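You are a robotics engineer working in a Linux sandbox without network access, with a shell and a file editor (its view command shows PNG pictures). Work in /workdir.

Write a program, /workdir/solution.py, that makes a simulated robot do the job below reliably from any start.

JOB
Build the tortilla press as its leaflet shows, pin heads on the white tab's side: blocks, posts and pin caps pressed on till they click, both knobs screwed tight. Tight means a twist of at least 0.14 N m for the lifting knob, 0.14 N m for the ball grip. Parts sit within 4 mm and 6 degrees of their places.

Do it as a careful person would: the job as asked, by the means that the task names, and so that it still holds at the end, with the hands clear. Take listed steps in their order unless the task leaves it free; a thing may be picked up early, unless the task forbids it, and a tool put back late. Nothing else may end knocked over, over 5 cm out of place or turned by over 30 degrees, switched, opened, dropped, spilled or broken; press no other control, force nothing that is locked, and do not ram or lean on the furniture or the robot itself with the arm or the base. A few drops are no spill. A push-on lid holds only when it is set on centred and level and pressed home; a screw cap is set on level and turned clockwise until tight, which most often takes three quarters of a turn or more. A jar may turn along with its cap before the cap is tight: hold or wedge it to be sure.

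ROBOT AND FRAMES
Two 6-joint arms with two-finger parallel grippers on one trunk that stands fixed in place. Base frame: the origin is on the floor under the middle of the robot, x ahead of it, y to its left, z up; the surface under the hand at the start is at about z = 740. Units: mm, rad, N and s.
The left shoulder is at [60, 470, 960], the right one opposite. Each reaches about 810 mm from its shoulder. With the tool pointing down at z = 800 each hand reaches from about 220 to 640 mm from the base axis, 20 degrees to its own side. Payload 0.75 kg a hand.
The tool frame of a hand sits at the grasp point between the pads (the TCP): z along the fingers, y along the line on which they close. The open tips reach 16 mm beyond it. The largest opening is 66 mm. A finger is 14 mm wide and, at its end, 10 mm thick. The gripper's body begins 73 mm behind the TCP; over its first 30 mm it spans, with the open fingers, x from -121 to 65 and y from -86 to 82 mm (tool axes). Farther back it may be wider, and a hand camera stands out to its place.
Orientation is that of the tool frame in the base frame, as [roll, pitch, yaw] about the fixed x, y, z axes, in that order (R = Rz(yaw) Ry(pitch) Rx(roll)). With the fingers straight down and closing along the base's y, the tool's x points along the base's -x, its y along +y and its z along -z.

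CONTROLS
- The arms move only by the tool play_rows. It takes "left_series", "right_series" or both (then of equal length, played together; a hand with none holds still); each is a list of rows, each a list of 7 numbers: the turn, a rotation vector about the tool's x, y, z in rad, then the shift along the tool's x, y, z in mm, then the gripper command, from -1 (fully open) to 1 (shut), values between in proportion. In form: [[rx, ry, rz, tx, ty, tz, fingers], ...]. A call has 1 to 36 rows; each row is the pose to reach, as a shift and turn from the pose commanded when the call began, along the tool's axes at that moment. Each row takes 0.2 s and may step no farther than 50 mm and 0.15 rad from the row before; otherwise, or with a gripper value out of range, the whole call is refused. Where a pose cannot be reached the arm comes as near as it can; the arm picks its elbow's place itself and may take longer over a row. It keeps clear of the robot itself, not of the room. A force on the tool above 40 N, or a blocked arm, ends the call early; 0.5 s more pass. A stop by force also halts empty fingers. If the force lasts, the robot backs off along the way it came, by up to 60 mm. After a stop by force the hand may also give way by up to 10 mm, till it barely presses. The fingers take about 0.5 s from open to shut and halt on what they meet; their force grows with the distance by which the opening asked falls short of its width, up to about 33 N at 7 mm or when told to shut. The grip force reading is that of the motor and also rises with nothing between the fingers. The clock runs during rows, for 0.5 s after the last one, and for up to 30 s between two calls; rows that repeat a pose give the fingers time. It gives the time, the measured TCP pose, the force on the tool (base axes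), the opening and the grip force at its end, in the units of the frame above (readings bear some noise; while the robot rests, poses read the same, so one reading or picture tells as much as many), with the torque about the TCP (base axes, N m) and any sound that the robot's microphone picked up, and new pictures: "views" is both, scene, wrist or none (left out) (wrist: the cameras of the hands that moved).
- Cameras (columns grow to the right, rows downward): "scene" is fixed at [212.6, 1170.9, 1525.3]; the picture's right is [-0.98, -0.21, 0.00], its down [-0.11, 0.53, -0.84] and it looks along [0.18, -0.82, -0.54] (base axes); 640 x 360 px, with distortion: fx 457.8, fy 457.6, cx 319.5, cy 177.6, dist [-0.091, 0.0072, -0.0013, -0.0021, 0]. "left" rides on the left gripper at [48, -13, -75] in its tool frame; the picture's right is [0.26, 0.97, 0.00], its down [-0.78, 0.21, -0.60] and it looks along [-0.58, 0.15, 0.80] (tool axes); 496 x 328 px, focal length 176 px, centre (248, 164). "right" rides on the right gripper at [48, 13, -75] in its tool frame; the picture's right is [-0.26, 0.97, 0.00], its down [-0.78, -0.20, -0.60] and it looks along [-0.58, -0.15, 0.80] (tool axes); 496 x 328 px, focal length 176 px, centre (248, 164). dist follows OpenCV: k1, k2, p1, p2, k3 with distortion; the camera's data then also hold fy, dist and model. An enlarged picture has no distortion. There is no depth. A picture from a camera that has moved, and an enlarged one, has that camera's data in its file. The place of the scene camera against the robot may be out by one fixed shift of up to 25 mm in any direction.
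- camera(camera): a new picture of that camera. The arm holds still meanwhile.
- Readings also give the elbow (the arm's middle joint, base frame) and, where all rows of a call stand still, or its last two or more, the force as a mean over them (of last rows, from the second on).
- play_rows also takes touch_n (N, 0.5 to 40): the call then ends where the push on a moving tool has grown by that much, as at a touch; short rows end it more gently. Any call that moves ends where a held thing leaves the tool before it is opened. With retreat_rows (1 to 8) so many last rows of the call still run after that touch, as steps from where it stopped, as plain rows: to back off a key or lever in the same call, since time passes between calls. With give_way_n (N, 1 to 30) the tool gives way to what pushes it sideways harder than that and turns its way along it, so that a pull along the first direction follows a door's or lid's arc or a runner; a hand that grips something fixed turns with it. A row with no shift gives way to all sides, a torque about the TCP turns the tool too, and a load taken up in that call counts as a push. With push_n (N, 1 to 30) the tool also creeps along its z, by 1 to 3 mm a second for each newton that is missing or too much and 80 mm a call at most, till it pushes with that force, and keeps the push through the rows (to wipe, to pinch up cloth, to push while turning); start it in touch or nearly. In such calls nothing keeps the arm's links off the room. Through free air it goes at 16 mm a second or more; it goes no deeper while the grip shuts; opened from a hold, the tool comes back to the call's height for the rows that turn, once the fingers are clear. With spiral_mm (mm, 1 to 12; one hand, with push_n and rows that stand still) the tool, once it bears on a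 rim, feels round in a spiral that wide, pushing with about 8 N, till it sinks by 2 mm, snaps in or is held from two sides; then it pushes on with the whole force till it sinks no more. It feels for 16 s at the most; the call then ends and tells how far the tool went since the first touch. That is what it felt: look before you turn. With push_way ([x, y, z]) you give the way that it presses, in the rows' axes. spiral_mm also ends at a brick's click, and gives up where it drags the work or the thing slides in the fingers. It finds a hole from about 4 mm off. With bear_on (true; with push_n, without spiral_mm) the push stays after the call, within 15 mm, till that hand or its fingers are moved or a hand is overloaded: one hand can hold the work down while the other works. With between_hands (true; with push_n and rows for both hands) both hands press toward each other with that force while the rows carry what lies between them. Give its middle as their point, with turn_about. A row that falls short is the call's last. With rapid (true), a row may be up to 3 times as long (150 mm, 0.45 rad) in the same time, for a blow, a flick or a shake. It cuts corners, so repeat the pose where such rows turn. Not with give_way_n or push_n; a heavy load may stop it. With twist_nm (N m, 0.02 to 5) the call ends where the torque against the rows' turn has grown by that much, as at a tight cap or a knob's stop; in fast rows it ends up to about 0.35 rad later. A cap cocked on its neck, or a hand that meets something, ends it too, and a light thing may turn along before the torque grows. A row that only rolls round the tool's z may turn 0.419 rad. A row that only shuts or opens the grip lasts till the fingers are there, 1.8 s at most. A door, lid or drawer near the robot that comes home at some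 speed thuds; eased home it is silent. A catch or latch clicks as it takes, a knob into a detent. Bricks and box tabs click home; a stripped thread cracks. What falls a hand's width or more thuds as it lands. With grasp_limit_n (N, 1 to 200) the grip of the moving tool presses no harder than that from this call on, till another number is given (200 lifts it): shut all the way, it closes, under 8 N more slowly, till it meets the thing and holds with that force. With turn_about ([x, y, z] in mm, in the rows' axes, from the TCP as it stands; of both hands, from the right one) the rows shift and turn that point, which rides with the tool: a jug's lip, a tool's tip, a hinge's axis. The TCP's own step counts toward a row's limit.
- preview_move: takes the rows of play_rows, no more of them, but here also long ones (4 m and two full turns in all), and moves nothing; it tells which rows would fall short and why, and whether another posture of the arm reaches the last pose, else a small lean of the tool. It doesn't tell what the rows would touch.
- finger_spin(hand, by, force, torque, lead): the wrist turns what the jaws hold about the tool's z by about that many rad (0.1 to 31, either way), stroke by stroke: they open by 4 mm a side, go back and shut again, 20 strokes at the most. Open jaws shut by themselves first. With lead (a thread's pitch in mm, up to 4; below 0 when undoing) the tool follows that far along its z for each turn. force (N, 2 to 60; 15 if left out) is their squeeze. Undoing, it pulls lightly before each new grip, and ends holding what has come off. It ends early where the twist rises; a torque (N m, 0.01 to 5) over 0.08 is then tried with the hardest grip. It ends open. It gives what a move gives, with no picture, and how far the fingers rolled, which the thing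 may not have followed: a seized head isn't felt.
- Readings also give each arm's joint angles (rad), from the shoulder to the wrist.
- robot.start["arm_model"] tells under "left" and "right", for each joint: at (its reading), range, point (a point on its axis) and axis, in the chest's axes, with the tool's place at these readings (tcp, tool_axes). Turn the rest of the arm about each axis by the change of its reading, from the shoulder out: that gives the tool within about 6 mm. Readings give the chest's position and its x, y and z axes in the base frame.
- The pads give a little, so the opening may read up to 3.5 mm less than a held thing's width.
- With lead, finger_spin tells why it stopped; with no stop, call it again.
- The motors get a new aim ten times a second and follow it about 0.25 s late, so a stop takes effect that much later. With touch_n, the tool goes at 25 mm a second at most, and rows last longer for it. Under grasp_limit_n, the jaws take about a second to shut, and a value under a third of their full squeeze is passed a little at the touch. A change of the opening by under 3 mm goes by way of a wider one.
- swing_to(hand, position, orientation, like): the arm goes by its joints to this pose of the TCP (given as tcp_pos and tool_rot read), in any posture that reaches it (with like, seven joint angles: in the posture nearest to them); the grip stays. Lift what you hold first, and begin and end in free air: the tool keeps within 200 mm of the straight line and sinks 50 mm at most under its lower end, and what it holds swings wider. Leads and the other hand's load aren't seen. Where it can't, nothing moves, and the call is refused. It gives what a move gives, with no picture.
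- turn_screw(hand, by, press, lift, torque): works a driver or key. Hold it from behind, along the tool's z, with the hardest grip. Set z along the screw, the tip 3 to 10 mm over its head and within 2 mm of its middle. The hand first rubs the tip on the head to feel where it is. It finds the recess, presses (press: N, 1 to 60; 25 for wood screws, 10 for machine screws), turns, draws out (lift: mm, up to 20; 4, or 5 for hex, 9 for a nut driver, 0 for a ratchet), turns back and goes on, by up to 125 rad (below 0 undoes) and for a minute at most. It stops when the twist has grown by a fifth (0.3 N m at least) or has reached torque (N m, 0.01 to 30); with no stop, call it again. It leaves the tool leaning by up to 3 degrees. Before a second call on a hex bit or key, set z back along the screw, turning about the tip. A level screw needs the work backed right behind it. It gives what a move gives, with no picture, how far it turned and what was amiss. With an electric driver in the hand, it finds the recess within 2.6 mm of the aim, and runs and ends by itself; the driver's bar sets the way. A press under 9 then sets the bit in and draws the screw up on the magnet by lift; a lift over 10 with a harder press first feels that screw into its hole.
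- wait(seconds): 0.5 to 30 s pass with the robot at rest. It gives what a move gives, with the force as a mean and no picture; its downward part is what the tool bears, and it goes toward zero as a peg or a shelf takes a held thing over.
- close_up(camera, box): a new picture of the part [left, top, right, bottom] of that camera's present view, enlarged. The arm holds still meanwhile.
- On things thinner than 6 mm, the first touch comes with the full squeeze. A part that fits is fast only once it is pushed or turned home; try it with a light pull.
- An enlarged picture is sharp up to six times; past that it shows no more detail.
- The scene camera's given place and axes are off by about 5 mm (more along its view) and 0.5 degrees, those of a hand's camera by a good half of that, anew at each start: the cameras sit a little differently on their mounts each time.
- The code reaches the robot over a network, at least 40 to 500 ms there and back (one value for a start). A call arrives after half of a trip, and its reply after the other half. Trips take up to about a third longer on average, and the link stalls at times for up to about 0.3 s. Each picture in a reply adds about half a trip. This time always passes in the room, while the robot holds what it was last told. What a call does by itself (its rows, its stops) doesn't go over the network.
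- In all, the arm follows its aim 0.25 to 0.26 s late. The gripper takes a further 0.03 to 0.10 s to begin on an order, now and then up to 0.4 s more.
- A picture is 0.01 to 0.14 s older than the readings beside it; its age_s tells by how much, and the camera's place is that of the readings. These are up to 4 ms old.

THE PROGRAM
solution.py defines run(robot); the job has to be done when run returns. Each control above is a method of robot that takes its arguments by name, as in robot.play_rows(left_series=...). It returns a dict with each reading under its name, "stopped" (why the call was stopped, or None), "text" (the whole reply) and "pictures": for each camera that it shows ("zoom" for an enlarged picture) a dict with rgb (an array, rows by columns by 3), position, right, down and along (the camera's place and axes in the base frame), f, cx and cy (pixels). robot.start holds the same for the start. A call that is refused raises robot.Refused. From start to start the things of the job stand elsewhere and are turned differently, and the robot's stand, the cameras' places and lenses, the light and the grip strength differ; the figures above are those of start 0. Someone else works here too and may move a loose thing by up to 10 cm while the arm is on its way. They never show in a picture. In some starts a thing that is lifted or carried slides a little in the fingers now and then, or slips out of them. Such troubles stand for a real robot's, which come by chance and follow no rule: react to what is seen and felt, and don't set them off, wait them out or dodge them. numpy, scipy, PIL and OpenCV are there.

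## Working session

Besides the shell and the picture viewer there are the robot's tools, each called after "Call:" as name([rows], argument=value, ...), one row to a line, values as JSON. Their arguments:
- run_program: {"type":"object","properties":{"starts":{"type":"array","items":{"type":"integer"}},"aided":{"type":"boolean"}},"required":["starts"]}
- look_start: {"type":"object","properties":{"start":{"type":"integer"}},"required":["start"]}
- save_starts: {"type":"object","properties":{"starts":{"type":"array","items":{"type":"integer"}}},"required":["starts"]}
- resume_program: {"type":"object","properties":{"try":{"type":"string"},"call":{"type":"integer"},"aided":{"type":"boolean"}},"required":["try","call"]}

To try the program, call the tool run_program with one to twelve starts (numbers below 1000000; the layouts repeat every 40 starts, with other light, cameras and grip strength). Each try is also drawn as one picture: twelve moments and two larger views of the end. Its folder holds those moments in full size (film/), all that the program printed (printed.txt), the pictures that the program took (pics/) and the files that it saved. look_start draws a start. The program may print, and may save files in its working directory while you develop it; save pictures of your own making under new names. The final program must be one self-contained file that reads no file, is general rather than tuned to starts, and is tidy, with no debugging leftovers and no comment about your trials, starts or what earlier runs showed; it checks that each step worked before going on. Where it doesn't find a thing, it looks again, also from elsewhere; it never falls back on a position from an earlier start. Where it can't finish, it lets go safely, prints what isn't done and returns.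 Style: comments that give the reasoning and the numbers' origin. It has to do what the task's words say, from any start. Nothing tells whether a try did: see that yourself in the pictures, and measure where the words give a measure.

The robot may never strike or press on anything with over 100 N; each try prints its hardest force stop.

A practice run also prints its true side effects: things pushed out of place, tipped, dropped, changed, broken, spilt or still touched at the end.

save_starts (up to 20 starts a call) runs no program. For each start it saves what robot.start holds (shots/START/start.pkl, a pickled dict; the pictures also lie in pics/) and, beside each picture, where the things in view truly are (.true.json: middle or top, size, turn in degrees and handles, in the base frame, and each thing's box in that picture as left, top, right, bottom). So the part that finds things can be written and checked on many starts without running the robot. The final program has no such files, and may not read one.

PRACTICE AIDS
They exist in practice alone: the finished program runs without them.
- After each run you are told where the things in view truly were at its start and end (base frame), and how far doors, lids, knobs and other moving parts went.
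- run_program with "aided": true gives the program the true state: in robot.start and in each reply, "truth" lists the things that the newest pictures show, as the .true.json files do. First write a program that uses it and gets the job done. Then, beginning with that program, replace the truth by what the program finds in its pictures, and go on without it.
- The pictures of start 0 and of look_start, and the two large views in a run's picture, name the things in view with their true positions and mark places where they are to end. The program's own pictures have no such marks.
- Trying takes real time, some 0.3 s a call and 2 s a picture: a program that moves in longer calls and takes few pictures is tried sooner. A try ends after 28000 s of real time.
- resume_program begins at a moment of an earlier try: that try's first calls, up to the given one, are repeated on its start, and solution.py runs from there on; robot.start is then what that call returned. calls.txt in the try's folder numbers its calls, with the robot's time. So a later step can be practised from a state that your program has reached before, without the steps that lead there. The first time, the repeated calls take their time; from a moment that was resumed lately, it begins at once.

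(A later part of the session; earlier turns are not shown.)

Call:
run_program(starts=[87,92,138,105,40,42,43,45,51,53,56,59])

```text
start 87: the program ran to its end; ended at 1616 s after 882 calls; force stops 0; side effects: none; picture: runs/039_start87/film.png
truly, at the start (base frame, mm): press base middle [418.0, 113.0, 756.0], turned -92.0 degrees; pressing disc middle [673.0, 372.0, 751.0], turned 87.0 degrees; top plate middle [410.0, 391.0, 759.0], turned -89.0 degrees; press lever middle [556.0, 181.0, 756.0], turned -90.0 degrees; long pin middle [529.0, -60.0, 758.0], turned 90.0 degrees; short pin middle [518.0, -94.0, 758.0], turned 90.0 degrees; hinge block middle [348.0, -51.0, 753.0], turned -12.0 degrees; hinge block middle [289.0, -20.0, 753.0], turned -88.0 degrees; lever post middle [616.0, -126.0, 773.0], turned 54.0 degrees; lever post middle [396.0, -166.0, 773.0], turned 73.0 degrees; pin cap middle [525.0, -127.0, 757.0], turned 90.0 degrees; pin cap middle [525.0, -161.0, 757.0], turned 90.0 degrees; lifting knob middle [361.0, -113.0, 750.0], turned 84.0 degrees; ball grip middle [492.0, -212.0, 759.0], turned 75.0 degrees
truly, at the end (base frame, mm): press base middle [397.0, 152.0, 756.0], turned -34.0 degrees; pressing disc middle [389.0, 138.0, 770.0], turned -35.0 degrees; top plate middle [385.0, 162.0, 783.0], turned -34.0 degrees; press lever middle [390.0, 158.0, 818.0], turned -35.0 degrees; long pin middle [320.0, 203.0, 772.0], turned 146.0 degrees; short pin middle [473.0, 100.0, 811.0], turned 146.0 degrees; hinge block middle [337.0, 229.0, 775.0], turned 147.0 degrees; hinge block middle [304.0, 179.0, 775.0], turned 146.0 degrees; lever post middle [463.0, 86.0, 795.0], turned 146.0 degrees; lever post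 middle [484.0, 117.0, 795.0], turned -34.0 degrees; pin cap middle [494.0, 130.0, 811.0], turned 146.0 degrees; pin cap middle [346.0, 242.0, 772.0], turned 146.0 degrees; lifting knob middle [403.0, 87.0, 792.0], turned 36.0 degrees; ball grip middle [309.0, 214.0, 842.0], turned -171.0 degrees; sieve disc middle [350.0, 585.0, 751.0], turned 90.0 degrees; mill paddle middle [485.0, 580.0, 786.0], turned 120.0 degrees
The tortilla press is built.
calls 882 clock 1616.2 real 1380 cpu 109

start 92: the program ran to its end; ended at 1455 s after 942 calls; force stops 3, the hardest at 45 N; side effects: none; picture: runs/039_start92/film.png
truly, at the start (base frame, mm): press base middle [352.0, 48.0, 756.0], turned -92.0 degrees; pressing disc middle [499.0, 290.0, 751.0], turned -90.0 degrees; top plate middle [328.0, 335.0, 759.0], turned -88.0 degrees; press lever middle [494.0, 92.0, 756.0], turned -74.0 degrees; long pin middle [438.0, -115.0, 758.0], turned 97.0 degrees; short pin middle [431.0, -150.0, 758.0], turned 97.0 degrees; hinge block middle [570.0, -84.0, 753.0], turned 95.0 degrees; hinge block middle [337.0, -212.0, 753.0], turned -145.0 degrees; lever post middle [343.0, -129.0, 773.0], turned -99.0 degrees; lever post middle [273.0, -190.0, 773.0], turned -82.0 degrees; pin cap middle [442.0, -182.0, 757.0], turned 97.0 degrees; pin cap middle [446.0, -216.0, 757.0], turned 97.0 degrees; lifting knob middle [556.0, -236.0, 750.0], turned -11.0 degrees; ball grip middle [662.0, -153.0, 759.0], turned 102.0 degrees; pin rest middle [440.0, -165.0, 748.0], turned -83.0 degrees
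truly, at the end (base frame, mm): press base middle [352.0, 48.0, 756.0], turned -92.0 degrees; pressing disc middle [337.0, 48.0, 770.0], turned -93.0 degrees; top plate middle [354.0, 64.0, 783.0], turned -92.0 degrees; press lever middle [354.0, 59.0, 818.0], turned -93.0 degrees; long pin middle [355.0, 139.0, 773.0], turned 88.0 degrees; short pin middle [348.0, -43.0, 811.0], turned 88.0 degrees; hinge block middle [386.0, 139.0, 775.0], turned 88.0 degrees; hinge block middle [326.0, 141.0, 776.0], turned -92.0 degrees; lever post middle [368.0, -45.0, 795.0], turned -93.0 degrees; lever post middle [330.0, -43.0, 795.0], turned 88.0 degrees; pin cap middle [413.0, 144.0, 770.0], turned 126.0 degrees; lifting knob middle [300.0, 10.0, 792.0], turned 142.0 degrees; ball grip middle [662.0, -153.0, 759.0], turned 102.0 degrees; sieve disc middle [300.0, 535.0, 751.0], turned 90.0 degrees; mill paddle middle [435.0, 530.0, 786.0], turned 120.0 degrees; thumb nut middle [455.0, 620.0, 749.0], turned 90.0 degrees
lay the plate on: the plate has slid in the fingers
lay the lever between the posts: the lever can't be seen in the fingers
screw the ball grip tight: something is in the hand's way
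screw the ball grip tight: something is in the hand's way
screw the ball grip tight: something is in the hand's way
screw the ball grip tight: the arm was stopped: stopped in row 6 (right hand): the force on the tool passed its limit at 45 N (the readings are from after the stop); the commanded pose is now the measured one
screw the ball grip tight: the arm was stopped: stopped in row 3 (right hand): the force on the tool passed its limit at 40 N (the readings are from after the stop); the commanded pose is now the measured one
screw the ball grip tight: the arm was stopped: stopped in row 10 (right hand): the force on the tool passed its limit at 40 N (the readings are from after the stop) (hand on the other arm); the commanded pose is now the measured one
screw the ball grip tight: something is in the hand's way
screw the ball grip tight: something is in the hand's way
Not done: screw the ball grip tight; make sure of the blocks and posts; set plate and lever straight
calls 942 clock 1454.5 real 1231 cpu 109

start 138: the program ran to its end; ended at 1770 s after 967 calls; force stops 0; side effects: none; picture: runs/039_start138/film.png
truly, at the start (base frame, mm): press base middle [421.0, 276.0, 756.0], turned -90.0 degrees; pressing disc middle [655.0, 534.0, 751.0], turned 179.0 degrees; top plate middle [426.0, 520.0, 759.0], turned 74.0 degrees; press lever middle [582.0, 285.0, 756.0], turned -81.0 degrees; long pin middle [579.0, 90.0, 758.0], turned 90.0 degrees; short pin middle [568.0, 56.0, 758.0], turned 90.0 degrees; hinge block middle [355.0, 109.0, 753.0], turned 80.0 degrees; hinge block middle [417.0, 73.0, 753.0], turned -34.0 degrees; lever post middle [645.0, 151.0, 773.0], turned 105.0 degrees; lever post middle [428.0, -38.0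, 773.0], turned 109.0 degrees; lifting knob middle [347.0, -3.0, 750.0], turned -109.0 degrees; pin rest middle [575.0, 40.0, 748.0], turned -90.0 degrees
truly, at the end (base frame, mm): press base middle [434.0, 62.0, 756.0], turned -74.0 degrees; pressing disc middle [419.0, 58.0, 770.0], turned -74.0 degrees; top plate middle [430.0, 77.0, 783.0], turned -74.0 degrees; press lever middle [433.0, 73.0, 818.0], turned -74.0 degrees; long pin middle [407.0, 150.0, 772.0], turned 106.0 degrees; short pin middle [458.0, -26.0, 811.0], turned 106.0 degrees; hinge block middle [438.0, 158.0, 775.0], turned 106.0 degrees; hinge block middle [380.0, 142.0, 775.0], turned -74.0 degrees; lever post middle [478.0, -21.0, 795.0], turned 105.0 degrees; lever post middle [442.0, -32.0, 795.0], turned -74.0 degrees; pin cap middle [453.0, 163.0, 772.0], turned 106.0 degrees; lifting knob middle [395.0, 9.0, 792.0], turned -175.0 degrees; ball grip middle [406.0, 166.0, 842.0], turned -7.0 degrees; sieve disc middle [400.0, 735.0, 751.0], turned 90.0 degrees; mill paddle middle [535.0, 730.0, 786.0], turned 120.0 degrees
press cap 2 on: the base is not where it was
The tortilla press is built.
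calls 967 clock 1769.8 real 1549 cpu 124

start 105: the program ran to its end; ended at 1864 s after 1117 calls; force stops 0; side effects: none; picture: runs/039_start105/film.png
truly, at the start (base frame, mm): press base middle [440.0, 203.0, 756.0], turned 96.0 degrees; pressing disc middle [565.0, 481.0, 751.0], turned -87.0 degrees; top plate middle [374.0, 458.0, 759.0], turned 91.0 degrees; press lever middle [550.0, 218.0, 756.0], turned -90.0 degrees; long pin middle [537.0, 39.0, 758.0], turned 85.0 degrees; short pin middle [523.0, 6.0, 758.0], turned 85.0 degrees; hinge block middle [339.0, 57.0, 753.0], turned -177.0 degrees; hinge block middle [534.0, -116.0, 753.0], turned -14.0 degrees; lever post middle [408.0, -91.0, 773.0], turned -134.0 degrees; lever post middle [598.0, 138.0, 773.0], turned 40.0 degrees; pin cap middle [527.0, -28.0, 757.0], turned 85.0 degrees; pin cap middle [525.0, -62.0, 757.0], turned 85.0 degrees; lifting knob middle [347.0, -107.0, 750.0], turned -1.0 degrees; ball grip middle [331.0, -20.0, 759.0], turned -28.0 degrees; pin rest middle [529.0, -11.0, 748.0], turned -95.0 degrees; tortilla press leaflet middle [755.0, 138.0, 873.0], turned -86.0 degrees
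truly, at the end (base frame, mm): press base middle [395.0, 156.0, 756.0], turned 133.0 degrees; pressing disc middle [407.0, 167.0, 770.0], turned 133.0 degrees; top plate middle [406.0, 144.0, 783.0], turned 133.0 degrees; press lever middle [402.0, 147.0, 818.0], turned 133.0 degrees; long pin middle [459.0, 90.0, 772.0], turned -47.0 degrees; short pin middle [334.0, 224.0, 811.0], turned -47.0 degrees; hinge block middle [436.0, 69.0, 775.0], turned 133.0 degrees; hinge block middle [480.0, 110.0, 775.0], turned -46.0 degrees; lever post middle [346.0, 237.0, 795.0], turned 133.0 degrees; lever post middle [318.0, 211.0, 795.0], turned -47.0 degrees; pin cap middle [424.0, 58.0, 772.0], turned -47.0 degrees; pin cap middle [307.0, 199.0, 811.0], turned -47.0 degrees; lifting knob middle [406.0, 221.0, 792.0], turned 51.0 degrees; ball grip middle [468.0, 76.0, 842.0], turned 72.0 degrees; sieve disc middle [350.0, 685.0, 751.0], turned 90.0 degrees; mill paddle middle [485.0, 680.0, 786.0], turned 120.0 degrees
press cap 2 on: the base is not where it was
The tortilla press is built.
calls 1117 clock 1864.0 real 1667 cpu 137

start 40: the program ran to its end; ended at 1642 s after 927 calls; force stops 0; side effects: none; picture: runs/039_start40/film.png
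truly, at the start (base frame, mm): press base middle [390.0, 134.0, 756.0], turned -94.0 degrees; pressing disc middle [525.0, 363.0, 751.0], turned -85.0 degrees; top plate middle [347.0, 360.0, 759.0], turned 88.0 degrees; press lever middle [555.0, 131.0, 756.0], turned -101.0 degrees; long pin middle [533.0, -49.0, 758.0], turned 90.0 degrees; short pin middle [522.0, -83.0, 758.0], turned 90.0 degrees; hinge block middle [651.0, -144.0, 753.0], turned -23.0 degrees; hinge block middle [449.0, -32.0, 753.0], turned 87.0 degrees; lever post middle [401.0, -62.0, 773.0], turned -91.0 degrees; lever post middle [306.0, -100.0, 773.0], turned 25.0 degrees; pin cap middle [529.0, -116.0, 757.0], turned 90.0 degrees; pin cap middle [529.0, -150.0, 757.0], turned 90.0 degrees; lifting knob middle [358.0, -156.0, 750.0], turned 95.0 degrees; ball grip middle [429.0, -183.0, 759.0], turned 23.0 degrees; pin rest middle [529.0, -99.0, 748.0], turned -90.0 degrees
truly, at the end (base frame, mm): press base middle [394.0, 111.0, 756.0], turned -43.0 degrees; pressing disc middle [384.0, 100.0, 770.0], turned -43.0 degrees; top plate middle [383.0, 121.0, 783.0], turned -43.0 degrees; press lever middle [387.0, 116.0, 818.0], turned -43.0 degrees; long pin middle [326.0, 172.0, 772.0], turned 137.0 degrees; short pin middle [461.0, 47.0, 811.0], turned 137.0 degrees; hinge block middle [306.0, 151.0, 775.0], turned 138.0 degrees; hinge block middle [347.0, 195.0, 775.0], turned -43.0 degrees; lever post middle [474.0, 62.0, 795.0], turned -43.0 degrees; lever post middle [448.0, 34.0, 795.0], turned -43.0 degrees; pin cap middle [486.0, 73.0, 811.0], turned 137.0 degrees; pin cap middle [358.0, 207.0, 772.0], turned 137.0 degrees; lifting knob middle [388.0, 45.0, 792.0],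 turned -51.0 degrees; ball grip middle [316.0, 183.0, 842.0], turned -30.0 degrees; sieve disc middle [350.0, 585.0, 751.0], turned 90.0 degrees; mill paddle middle [485.0, 580.0, 786.0], turned 120.0 degrees
The tortilla press is built.
calls 927 clock 1642.2 real 1460 cpu 109

start 42: the program ran to its end; ended at 1686 s after 1068 calls; force stops 0; side effects: none; picture: runs/039_start42/film.png
truly, at the start (base frame, mm): press base middle [405.0, 98.0, 756.0], turned -91.0 degrees; pressing disc middle [548.0, 320.0, 751.0], turned 11.0 degrees; top plate middle [356.0, 393.0, 759.0], turned -83.0 degrees; press lever middle [636.0, -66.0, 756.0], turned 90.0 degrees; long pin middle [529.0, -60.0, 758.0], turned 90.0 degrees; short pin middle [518.0, -94.0, 758.0], turned 90.0 degrees; hinge block middle [283.0, 18.0, 753.0], turned 103.0 degrees; hinge block middle [404.0, -83.0, 753.0], turned 118.0 degrees; lever post middle [371.0, -185.0, 773.0], turned -57.0 degrees; lever post middle [523.0, 32.0, 773.0], turned -58.0 degrees; pin cap middle [525.0, -127.0, 757.0], turned 90.0 degrees; pin cap middle [525.0, -161.0, 757.0], turned 90.0 degrees; lifting knob middle [343.0, -65.0, 750.0], turned 166.0 degrees; ball grip middle [436.0, -188.0, 759.0], turned -103.0 degrees; pin rest middle [525.0, -110.0, 748.0], turned -90.0 degrees; tortilla press leaflet middle [783.0, 117.0, 873.0], turned -89.0 degrees
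truly, at the end (base frame, mm): press base middle [451.0, 114.0, 756.0], turned -33.0 degrees; pressing disc middle [442.0, 99.0, 770.0], turned -33.0 degrees; top plate middle [438.0, 122.0, 783.0], turned -34.0 degrees; press lever middle [444.0, 119.0, 818.0], turned -34.0 degrees; long pin middle [374.0, 163.0, 772.0], turned 147.0 degrees; short pin middle [528.0, 61.0, 811.0], turned 146.0 degrees; hinge block middle [391.0, 190.0, 775.0], turned 147.0 degrees; hinge block middle [358.0, 140.0, 775.0], turned -33.0 degrees; lever post middle [517.0, 47.0, 795.0], turned 147.0 degrees; lever post middle [538.0, 79.0, 795.0], turned -34.0 degrees; pin cap middle [548.0, 92.0, 811.0], turned 146.0 degrees; pin cap middle [399.0, 203.0, 772.0], turned 147.0 degrees; lifting knob middle [455.0, 48.0, 792.0], turned -1.0 degrees; ball grip middle [364.0, 174.0, 842.0], turned -161.0 degrees; sieve disc middle [350.0, 585.0, 751.0], turned 90.0 degrees; mill paddle middle [485.0, 580.0, 786.0], turned 120.0 degrees
lay the lever between the posts: the fingers missed the lever
lay the lever between the posts: the lever has slid in the fingers
The tortilla press is built.
calls 1068 clock 1686.4 real 1566 cpu 124

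start 43: the program ran to its end; ended at 1617 s after 987 calls; force stops 0; side effects: none; picture: runs/039_start43/film.png
truly, at the start (base frame, mm): press base middle [406.0, 100.0, 756.0], turned -91.0 degrees; pressing disc middle [599.0, 410.0, 751.0], turned -109.0 degrees; top plate middle [360.0, 367.0, 759.0], turned -80.0 degrees; press lever middle [547.0, 164.0, 756.0], turned -87.0 degrees; long pin middle [534.0, -61.0, 758.0], turned 98.0 degrees; short pin middle [528.0, -97.0, 758.0], turned 98.0 degrees; hinge block middle [363.0, -193.0, 753.0], turned 71.0 degrees; hinge block middle [419.0, -209.0, 753.0], turned -41.0 degrees; lever post middle [642.0, -175.0, 773.0], turned 6.0 degrees; lever post middle [295.0, -44.0, 773.0], turned 59.0 degrees; pin cap middle [539.0, -129.0, 757.0], turned 98.0 degrees; pin cap middle [544.0, -162.0, 757.0], turned 98.0 degrees; lifting knob middle [300.0, -112.0, 750.0], turned -52.0 degrees; ball grip middle [380.0, -95.0, 759.0], turned 43.0 degrees; pin rest middle [537.0, -112.0, 748.0], turned -82.0 degrees
truly, at the end (base frame, mm): press base middle [439.0, 177.0, 756.0], turned -33.0 degrees; pressing disc middle [431.0, 164.0, 770.0], turned -34.0 degrees; top plate middle [426.0, 185.0, 783.0], turned -34.0 degrees; press lever middle [431.0, 183.0, 818.0], turned -34.0 degrees; long pin middle [361.0, 226.0, 772.0], turned 147.0 degrees; short pin middle [514.0, 126.0, 811.0], turned 146.0 degrees; hinge block middle [378.0, 253.0, 775.0], turned -33.0 degrees; hinge block middle [345.0, 202.0, 775.0], turned 147.0 degrees; lever post middle [505.0, 111.0, 795.0], turned 147.0 degrees; lever post middle [526.0, 143.0, 795.0], turned 147.0 degrees; pin cap middle [535.0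, 156.0, 811.0], turned 146.0 degrees; pin cap middle [387.0, 266.0, 772.0], turned 147.0 degrees; lifting knob middle [444.0, 111.0, 792.0], turned 80.0 degrees; ball grip middle [350.0, 238.0, 842.0], turned -68.0 degrees; sieve disc middle [350.0, 585.0, 751.0], turned 90.0 degrees; mill paddle middle [485.0, 580.0, 786.0], turned 120.0 degrees
lay the lever between the posts: the lever is not where it was
The tortilla press is built.
calls 987 clock 1617.3 real 1435 cpu 148

start 45: the program ran to its end; ended at 1479 s after 934 calls; force stops 1, the hardest at 40 N; side effects: none; picture: runs/039_start45/film.png
truly, at the start (base frame, mm): press base middle [395.0, 115.0, 756.0], turned -90.0 degrees; pressing disc middle [547.0, 371.0, 751.0], turned -89.0 degrees; top plate middle [366.0, 378.0, 759.0], turned -82.0 degrees; press lever middle [570.0, 146.0, 756.0], turned 63.0 degrees; long pin middle [553.0, -79.0, 758.0], turned 103.0 degrees; short pin middle [551.0, -115.0, 758.0], turned 103.0 degrees; hinge block middle [295.0, -54.0, 753.0], turned -64.0 degrees; hinge block middle [307.0, -125.0, 753.0], turned -58.0 degrees; lever post middle [608.0, 9.0, 773.0], turned 29.0 degrees; lever post middle [283.0, 46.0, 773.0], turned -73.0 degrees; pin cap middle [565.0, -146.0, 757.0], turned 103.0 degrees; pin cap middle [573.0, -179.0, 757.0], turned 103.0 degrees; lifting knob middle [356.0, -51.0, 750.0], turned 37.0 degrees; ball grip middle [372.0, -186.0, 759.0], turned 115.0 degrees; pin rest middle [561.0, -129.0, 748.0], turned -77.0 degrees; mill paddle middle [485.0, 580.0, 786.0], turned 120.0 degrees
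truly, at the end (base frame, mm): press base middle [392.0, 112.0, 756.0], turned -50.0 degrees; pressing disc middle [381.0, 101.0, 770.0], turned -50.0 degrees; top plate middle [381.0, 123.0, 783.0], turned -50.0 degrees; press lever middle [385.0, 121.0, 818.0], turned -51.0 degrees; long pin middle [331.0, 181.0, 772.0], turned 131.0 degrees; short pin middle [449.0, 41.0, 811.0], turned 130.0 degrees; hinge block middle [355.0, 201.0, 775.0], turned -50.0 degrees; hinge block middle [309.0, 162.0, 775.0], turned 130.0 degrees; lever post middle [437.0, 29.0, 795.0], turned 131.0 degrees; lever post middle [466.0, 54.0, 795.0], turned 130.0 degrees; pin cap middle [477.0, 65.0, 811.0], turned 130.0 degrees; pin cap middle [367.0, 212.0, 772.0], turned 131.0 degrees; lifting knob middle [377.0, 47.0, 792.0], turned 122.0 degrees; ball grip middle [323.0, 196.0, 842.0], turned -92.0 degrees; sieve disc middle [350.0, 585.0, 751.0], turned 90.0 degrees; mill paddle middle [485.0, 580.0, 786.0], turned 120.0 degrees
lay the disc in: the arm was stopped: stopped in row 1 (left hand): the force on the tool passed its limit at 40 N (the readings are from after the stop); the commanded pose is now the measured one
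The tortilla press is built.
calls 934 clock 1479.0 real 1299 cpu 106

start 51: the program ran to its end; ended at 1637 s after 924 calls; force stops 0; side effects: none; picture: runs/039_start51/film.png
truly, at the start (base frame, mm): press base middle [354.0, 96.0, 756.0], turned -94.0 degrees; pressing disc middle [586.0, 365.0, 751.0], turned -91.0 degrees; top plate middle [360.0, 346.0, 759.0], turned -76.0 degrees; press lever middle [493.0, 113.0, 756.0], turned -95.0 degrees; long pin middle [583.0, -44.0, 758.0], turned 94.0 degrees; short pin middle [574.0, -79.0, 758.0], turned 94.0 degrees; hinge block middle [446.0, -66.0, 753.0], turned 0.0 degrees; hinge block middle [548.0, 62.0, 753.0], turned 45.0 degrees; lever post middle [480.0, -118.0, 773.0], turned 5.0 degrees; lever post middle [615.0, -204.0, 773.0], turned 49.0 degrees; pin cap middle [586.0, -146.0, 757.0], turned 94.0 degrees; lifting knob middle [555.0, -205.0, 750.0], turned 120.0 degrees; ball grip middle [383.0, -74.0, 759.0], turned 35.0 degrees; pin rest middle [582.0, -95.0, 748.0], turned -86.0 degrees
truly, at the end (base frame, mm): press base middle [394.0, 94.0, 756.0], turned -56.0 degrees; pressing disc middle [382.0, 85.0, 770.0], turned -56.0 degrees; top plate middle [385.0, 106.0, 783.0], turned -57.0 degrees; press lever middle [387.0, 103.0, 818.0], turned -56.0 degrees; long pin middle [341.0, 169.0, 772.0], turned 124.0 degrees; short pin middle [444.0, 18.0, 811.0], turned 124.0 degrees; hinge block middle [367.0, 187.0, 775.0], turned -55.0 degrees; hinge block middle [317.0, 153.0, 775.0], turned -55.0 degrees; lever post middle [461.0, 29.0, 795.0], turned -56.0 degrees; lever post middle [430.0, 8.0, 795.0], turned 124.0 degrees; pin cap middle [474.0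, 39.0, 811.0], turned 124.0 degrees; pin cap middle [381.0, 196.0, 772.0], turned 124.0 degrees; lifting knob middle [372.0, 31.0, 792.0], turned -78.0 degrees; ball grip middle [332.0, 184.0, 842.0], turned -176.0 degrees; sieve disc middle [350.0, 585.0, 751.0], turned 90.0 degrees; mill paddle middle [485.0, 580.0, 786.0], turned 120.0 degrees
The tortilla press is built.
calls 924 clock 1636.8 real 1448 cpu 146

start 53: the program ran to its end; ended at 1560 s after 1021 calls; force stops 0; side effects: none; picture: runs/039_start53/film.png
truly, at the start (base frame, mm): press base middle [379.0, 158.0, 756.0], turned -101.0 degrees; pressing disc middle [587.0, 465.0, 751.0], turned 99.0 degrees; top plate middle [365.0, 422.0, 759.0], turned -86.0 degrees; press lever middle [615.0, 63.0, 756.0], turned -94.0 degrees; long pin middle [529.0, -9.0, 758.0], turned 90.0 degrees; short pin middle [518.0, -43.0, 758.0], turned 90.0 degrees; hinge block middle [411.0, -91.0, 753.0], turned 113.0 degrees; hinge block middle [550.0, 107.0, 753.0], turned 84.0 degrees; lever post middle [514.0, 157.0, 773.0], turned -171.0 degrees; lever post middle [312.0, -109.0, 773.0], turned 165.0 degrees; pin cap middle [525.0, -77.0, 757.0], turned 90.0 degrees; pin cap middle [525.0, -111.0, 757.0], turned 90.0 degrees; lifting knob middle [335.0, -166.0, 750.0], turned 28.0 degrees; ball grip middle [537.0, -161.0, 759.0], turned 92.0 degrees; pin rest middle [525.0, -60.0, 748.0], turned -90.0 degrees; tortilla press leaflet middle [777.0, 119.0, 873.0], turned -91.0 degrees
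truly, at the end (base frame, mm): press base middle [393.0, 113.0, 756.0], turned -50.0 degrees; pressing disc middle [382.0, 103.0, 770.0], turned -50.0 degrees; top plate middle [384.0, 125.0, 783.0], turned -49.0 degrees; press lever middle [387.0, 119.0, 818.0], turned -50.0 degrees; long pin middle [333.0, 182.0, 772.0], turned 131.0 degrees; short pin middle [452.0, 41.0, 811.0], turned 130.0 degrees; hinge block middle [311.0, 164.0, 775.0], turned -49.0 degrees; hinge block middle [357.0, 203.0, 775.0], turned 130.0 degrees; lever post middle [467.0, 55.0, 795.0], turned 130.0 degrees; lever post middle [438.0, 30.0, 795.0], turned -50.0 degrees; pin cap middle [480.0, 65.0, 811.0], turned 130.0 degrees; pin cap middle [369.0, 214.0, 772.0], turned 131.0 degrees; lifting knob middle [382.0, 49.0, 792.0], turned -87.0 degrees; ball grip middle [325.0, 194.0, 842.0], turned 51.0 degrees; sieve disc middle [350.0, 635.0, 751.0], turned 90.0 degrees; mill paddle middle [485.0, 630.0, 786.0], turned 120.0 degrees
lay the lever between the posts: the lever has slid in the fingers
The tortilla press is built.
calls 1021 clock 1559.9 real 1360 cpu 116

start 56: the program ran to its end; ended at 1428 s after 930 calls; force stops 0; side effects: none; picture: runs/039_start56/film.png
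truly, at the start (base frame, mm): press base middle [395.0, 215.0, 756.0], turned -90.0 degrees; pressing disc middle [555.0, 430.0, 751.0], turned -83.0 degrees; top plate middle [369.0, 482.0, 759.0], turned -96.0 degrees; press lever middle [567.0, 206.0, 756.0], turned -69.0 degrees; long pin middle [533.0, 31.0, 758.0], turned 108.0 degrees; short pin middle [533.0, -4.0, 758.0], turned 108.0 degrees; hinge block middle [303.0, 4.0, 753.0], turned 49.0 degrees; hinge block middle [428.0, 21.0, 753.0], turned 16.0 degrees; lever post middle [286.0, 303.0, 773.0], turned -86.0 degrees; lever post middle [422.0, -64.0, 773.0], turned -90.0 degrees; pin cap middle [550.0, -34.0, 757.0], turned 108.0 degrees; pin cap middle [561.0, -66.0, 757.0], turned 108.0 degrees; lifting knob middle [291.0, -100.0, 750.0], turned -74.0 degrees; ball grip middle [355.0, -73.0, 759.0], turned 141.0 degrees; pin rest middle [545.0, -18.0, 748.0], turned -72.0 degrees; tortilla press leaflet middle [767.0, 180.0, 873.0], turned -89.0 degrees
truly, at the end (base frame, mm): press base middle [395.0, 215.0, 756.0], turned -90.0 degrees; pressing disc middle [378.0, 215.0, 770.0], turned -90.0 degrees; top plate middle [395.0, 230.0, 783.0], turned -89.0 degrees; press lever middle [404.0, 228.0, 818.0], turned -85.0 degrees; long pin middle [392.0, 306.0, 772.0], turned 90.0 degrees; short pin middle [317.0, 124.0, 777.0], turned 103.0 degrees; hinge block middle [366.0, 307.0, 775.0], turned 90.0 degrees; hinge block middle [426.0, 307.0, 775.0], turned -90.0 degrees; lever post middle [451.0, 123.0, 770.0], turned -90.0 degrees; lever post middle [340.0, 124.0, 782.0], turned -91.0 degrees; pin cap middle [551.0, -36.0, 757.0], turned 108.0 degrees; pin cap middle [562.0, -68.0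, 757.0], turned 108.0 degrees; lifting knob middle [344.0, 174.0, 792.0], turned 100.0 degrees; ball grip middle [355.0, -73.0, 759.0], turned 141.0 degrees; sieve disc middle [350.0, 685.0, 751.0], turned 90.0 degrees; mill paddle middle [485.0, 680.0, 786.0], turned 120.0 degrees
lay the lever between the posts: the lever is not where it was
push the short pin in: the base is not where it was
push the short pin in: the base is not where it was
push the short pin in: the base is not where it was
push the short pin in: the base is not where it was
push the short pin in: the base is not where it was
push the short pin in: the base is not where it was
push the short pin in: the base is not where it was
push the short pin in: the base is not where it was
Not done: push the short pin in; press cap 1 on; press cap 2 on; screw the ball grip tight; make sure of the blocks and posts; set plate and lever straight
calls 930 clock 1428.1 real 1191 cpu 121

start 59: the program ran to its end; ended at 1787 s after 1073 calls; force stops 0; side effects: none; picture: runs/039_start59/film.png
truly, at the start (base frame, mm): press base middle [435.0, 104.0, 756.0], turned -95.0 degrees; pressing disc middle [568.0, 406.0, 751.0], turned 2.0 degrees; top plate middle [383.0, 374.0, 759.0], turned -93.0 degrees; press lever middle [582.0, 130.0, 756.0], turned -90.0 degrees; long pin middle [529.0, -60.0, 758.0], turned 90.0 degrees; short pin middle [518.0, -94.0, 758.0], turned 90.0 degrees; hinge block middle [625.0, -128.0, 753.0], turned -59.0 degrees; hinge block middle [298.0, -57.0, 753.0], turned 97.0 degrees; lever post middle [565.0, -216.0, 773.0], turned -88.0 degrees; lever post middle [419.0, -116.0, 773.0], turned -157.0 degrees; pin cap middle [525.0, -127.0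, 757.0], turned 90.0 degrees; pin cap middle [525.0, -161.0, 757.0], turned 90.0 degrees; lifting knob middle [305.0, 69.0, 750.0], turned 75.0 degrees; ball grip middle [319.0, -134.0, 759.0], turned 24.0 degrees; pin rest middle [525.0, -110.0, 748.0], turned -90.0 degrees
truly, at the end (base frame, mm): press base middle [391.0, 102.0, 756.0], turned -53.0 degrees; pressing disc middle [379.0, 91.0, 770.0], turned -53.0 degrees; top plate middle [382.0, 113.0, 783.0], turned -53.0 degrees; press lever middle [385.0, 110.0, 818.0], turned -54.0 degrees; long pin middle [335.0, 174.0, 772.0], turned 127.0 degrees; hinge block middle [312.0, 157.0, 775.0], turned -53.0 degrees; hinge block middle [360.0, 193.0, 775.0], turned -54.0 degrees; lever post middle [431.0, 17.0, 795.0], turned -53.0 degrees; lever post middle [462.0, 40.0, 795.0], turned -53.0 degrees; pin cap middle [474.0, 49.0, 811.0], turned 127.0 degrees; pin cap middle [374.0, 203.0, 772.0], turned 127.0 degrees; lifting knob middle [373.0, 37.0, 792.0], turned -34.0 degrees; ball grip middle [327.0, 189.0, 842.0], turned 101.0 degrees; sieve disc middle [350.0, 585.0, 751.0], turned 90.0 degrees; mill paddle middle [485.0, 580.0, 786.0], turned 120.0 degrees; thumb nut middle [505.0, 670.0, 749.0], turned 90.0 degrees
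lay the lever between the posts: the lever is not where it was
push the short pin in: the short pin has popped a block or post loose
push the short pin in: the short pin has popped a block or post loose
The tortilla press is built.
calls 1073 clock 1786.6 real 1490 cpu 123
```

```bash
cd /workdir; ps aux | grep -i mock | head; ls runs | tail -15; wc -l src/*.py; cat tr.sh
```

```text
agent    12521  0.0  0.0   4320  2704 ?        S    02:57   0:00 grep -i mock
038_start65
038_start66
038_start98
039_start105
039_start138
039_start40
039_start42
039_start43
039_start45
039_start51
039_start53
039_start56
039_start59
039_start87
039_start92
   213 src/a_geom.py
   176 src/b_parts.py
   284 src/c_vision.py
   109 src/d_belief.py
   372 src/e_arm.py
   216 src/f_world.py
   495 src/g_plan.py
   461 src/h_skills.py
   271 src/i_find.py
   528 src/k_job.py
  3125 total
#!/bin/bash
# compact trace: tr.sh run first last  (F=1: all fits)
awk -v a=${2:-0} -v b=${3:-99999} '$1>=a && $1<=b' runs/$1/trace.txt | { if [ -z "$F" ]; then grep -Ev "fit .* ok sup .* sur [0-2]\.|  = |pick |line_up|let_go|fetch |leave "; else cat; fi; } | sed -E 's/^ *([0-9]+) +[0-9.]+ /\1 /; s/ sd \[.*//; s/ trim \[[^]]*\]//; s/\]z\[[^]]*\]/]/g; s/ True//; s/ +/ /g; s/\[ /[/g; s/ \]/]/g; s/\. / /g; s/\.\]/]/g; s/\.0([],])/\1/g; s/, \{\}//g; s/, /,/g' | cut -c1-${W:-200}
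```

```bash
cd /workdir; grep -n 'TROUBLE\|heard: pop\|, pop\|SLIDE\|####' runs/039_start56/trace.txt | cut -c1-200; echo; grep -n 'TROUBLE\|heard: pop\|, pop\|SLIDE\|####' runs/039_start92/trace.txt | cut -c1-200
```

```text
1:   0    0.0 #### step survey
63:  59   57.2 #### step upright 0
91:  82   97.1 #### step upright 1
119: 106  136.8 #### step upright 2
147: 129  172.5 #### step upright 3
175: 151  206.2 #### step disc
203: 176  246.2 #### step plate
235: 206  297.6    > play_rows {} heard: pop
274: 234  334.4 #### step pin plate
369: 301  446.8 #### step knob knob plate
557: 465  768.2 #### step lever
579: 480  793.3 #### TROUBLE Trouble('the lever is not where it was') spot:67 < come_down:81 < straddle:93 < grasp:98 < pick:113 < fetch:167 < bring:206 < lever:265
609: 493  806.5 #### step lever
645: 521  845.6 #### step pin lever
699: 561  914.4    > play_rows {} heard: pop
992: 721 1121.8 #### step pin lever
1003: 729 1141.0    > play_rows {} heard: pop
1014: 735 1146.5 #### TROUBLE Trouble('the base is not where it was') see_work:238 < find_pin:378 < push_home:367 < pin:296

1:   0    0.0 #### step survey
63:  59   38.1 #### step upright 0
121: 111  119.4 #### step upright 1
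171: 157  202.8 #### step upright 2
208: 191  251.1 #### step upright 3
236: 217  297.8 #### step disc
265: 244  339.8 #### step plate
300: 282  396.4    > play_rows {} heard: pop
306: 289  408.6 #### TROUBLE Trouble('the plate has slid in the fingers') check_load:150 < enter:286 < plate:259
378: 329  487.5 #### step plate
412: 358  527.4 #### step pin plate
575: 443  677.1 #### step knob knob plate
751: 603  985.6 #### step lever
779: 626 1012.7 #### TROUBLE Trouble("the lever can't be seen in the fingers") check_load:147 < enter:286 < lever:268
807: 640 1035.9 #### step lever
844: 669 1073.1 #### step pin lever
919: 718 1137.1 #### step cap
975: 760 1197.4 #### step cap
1070: 841 1327.9    > play_rows {} heard: pop
```

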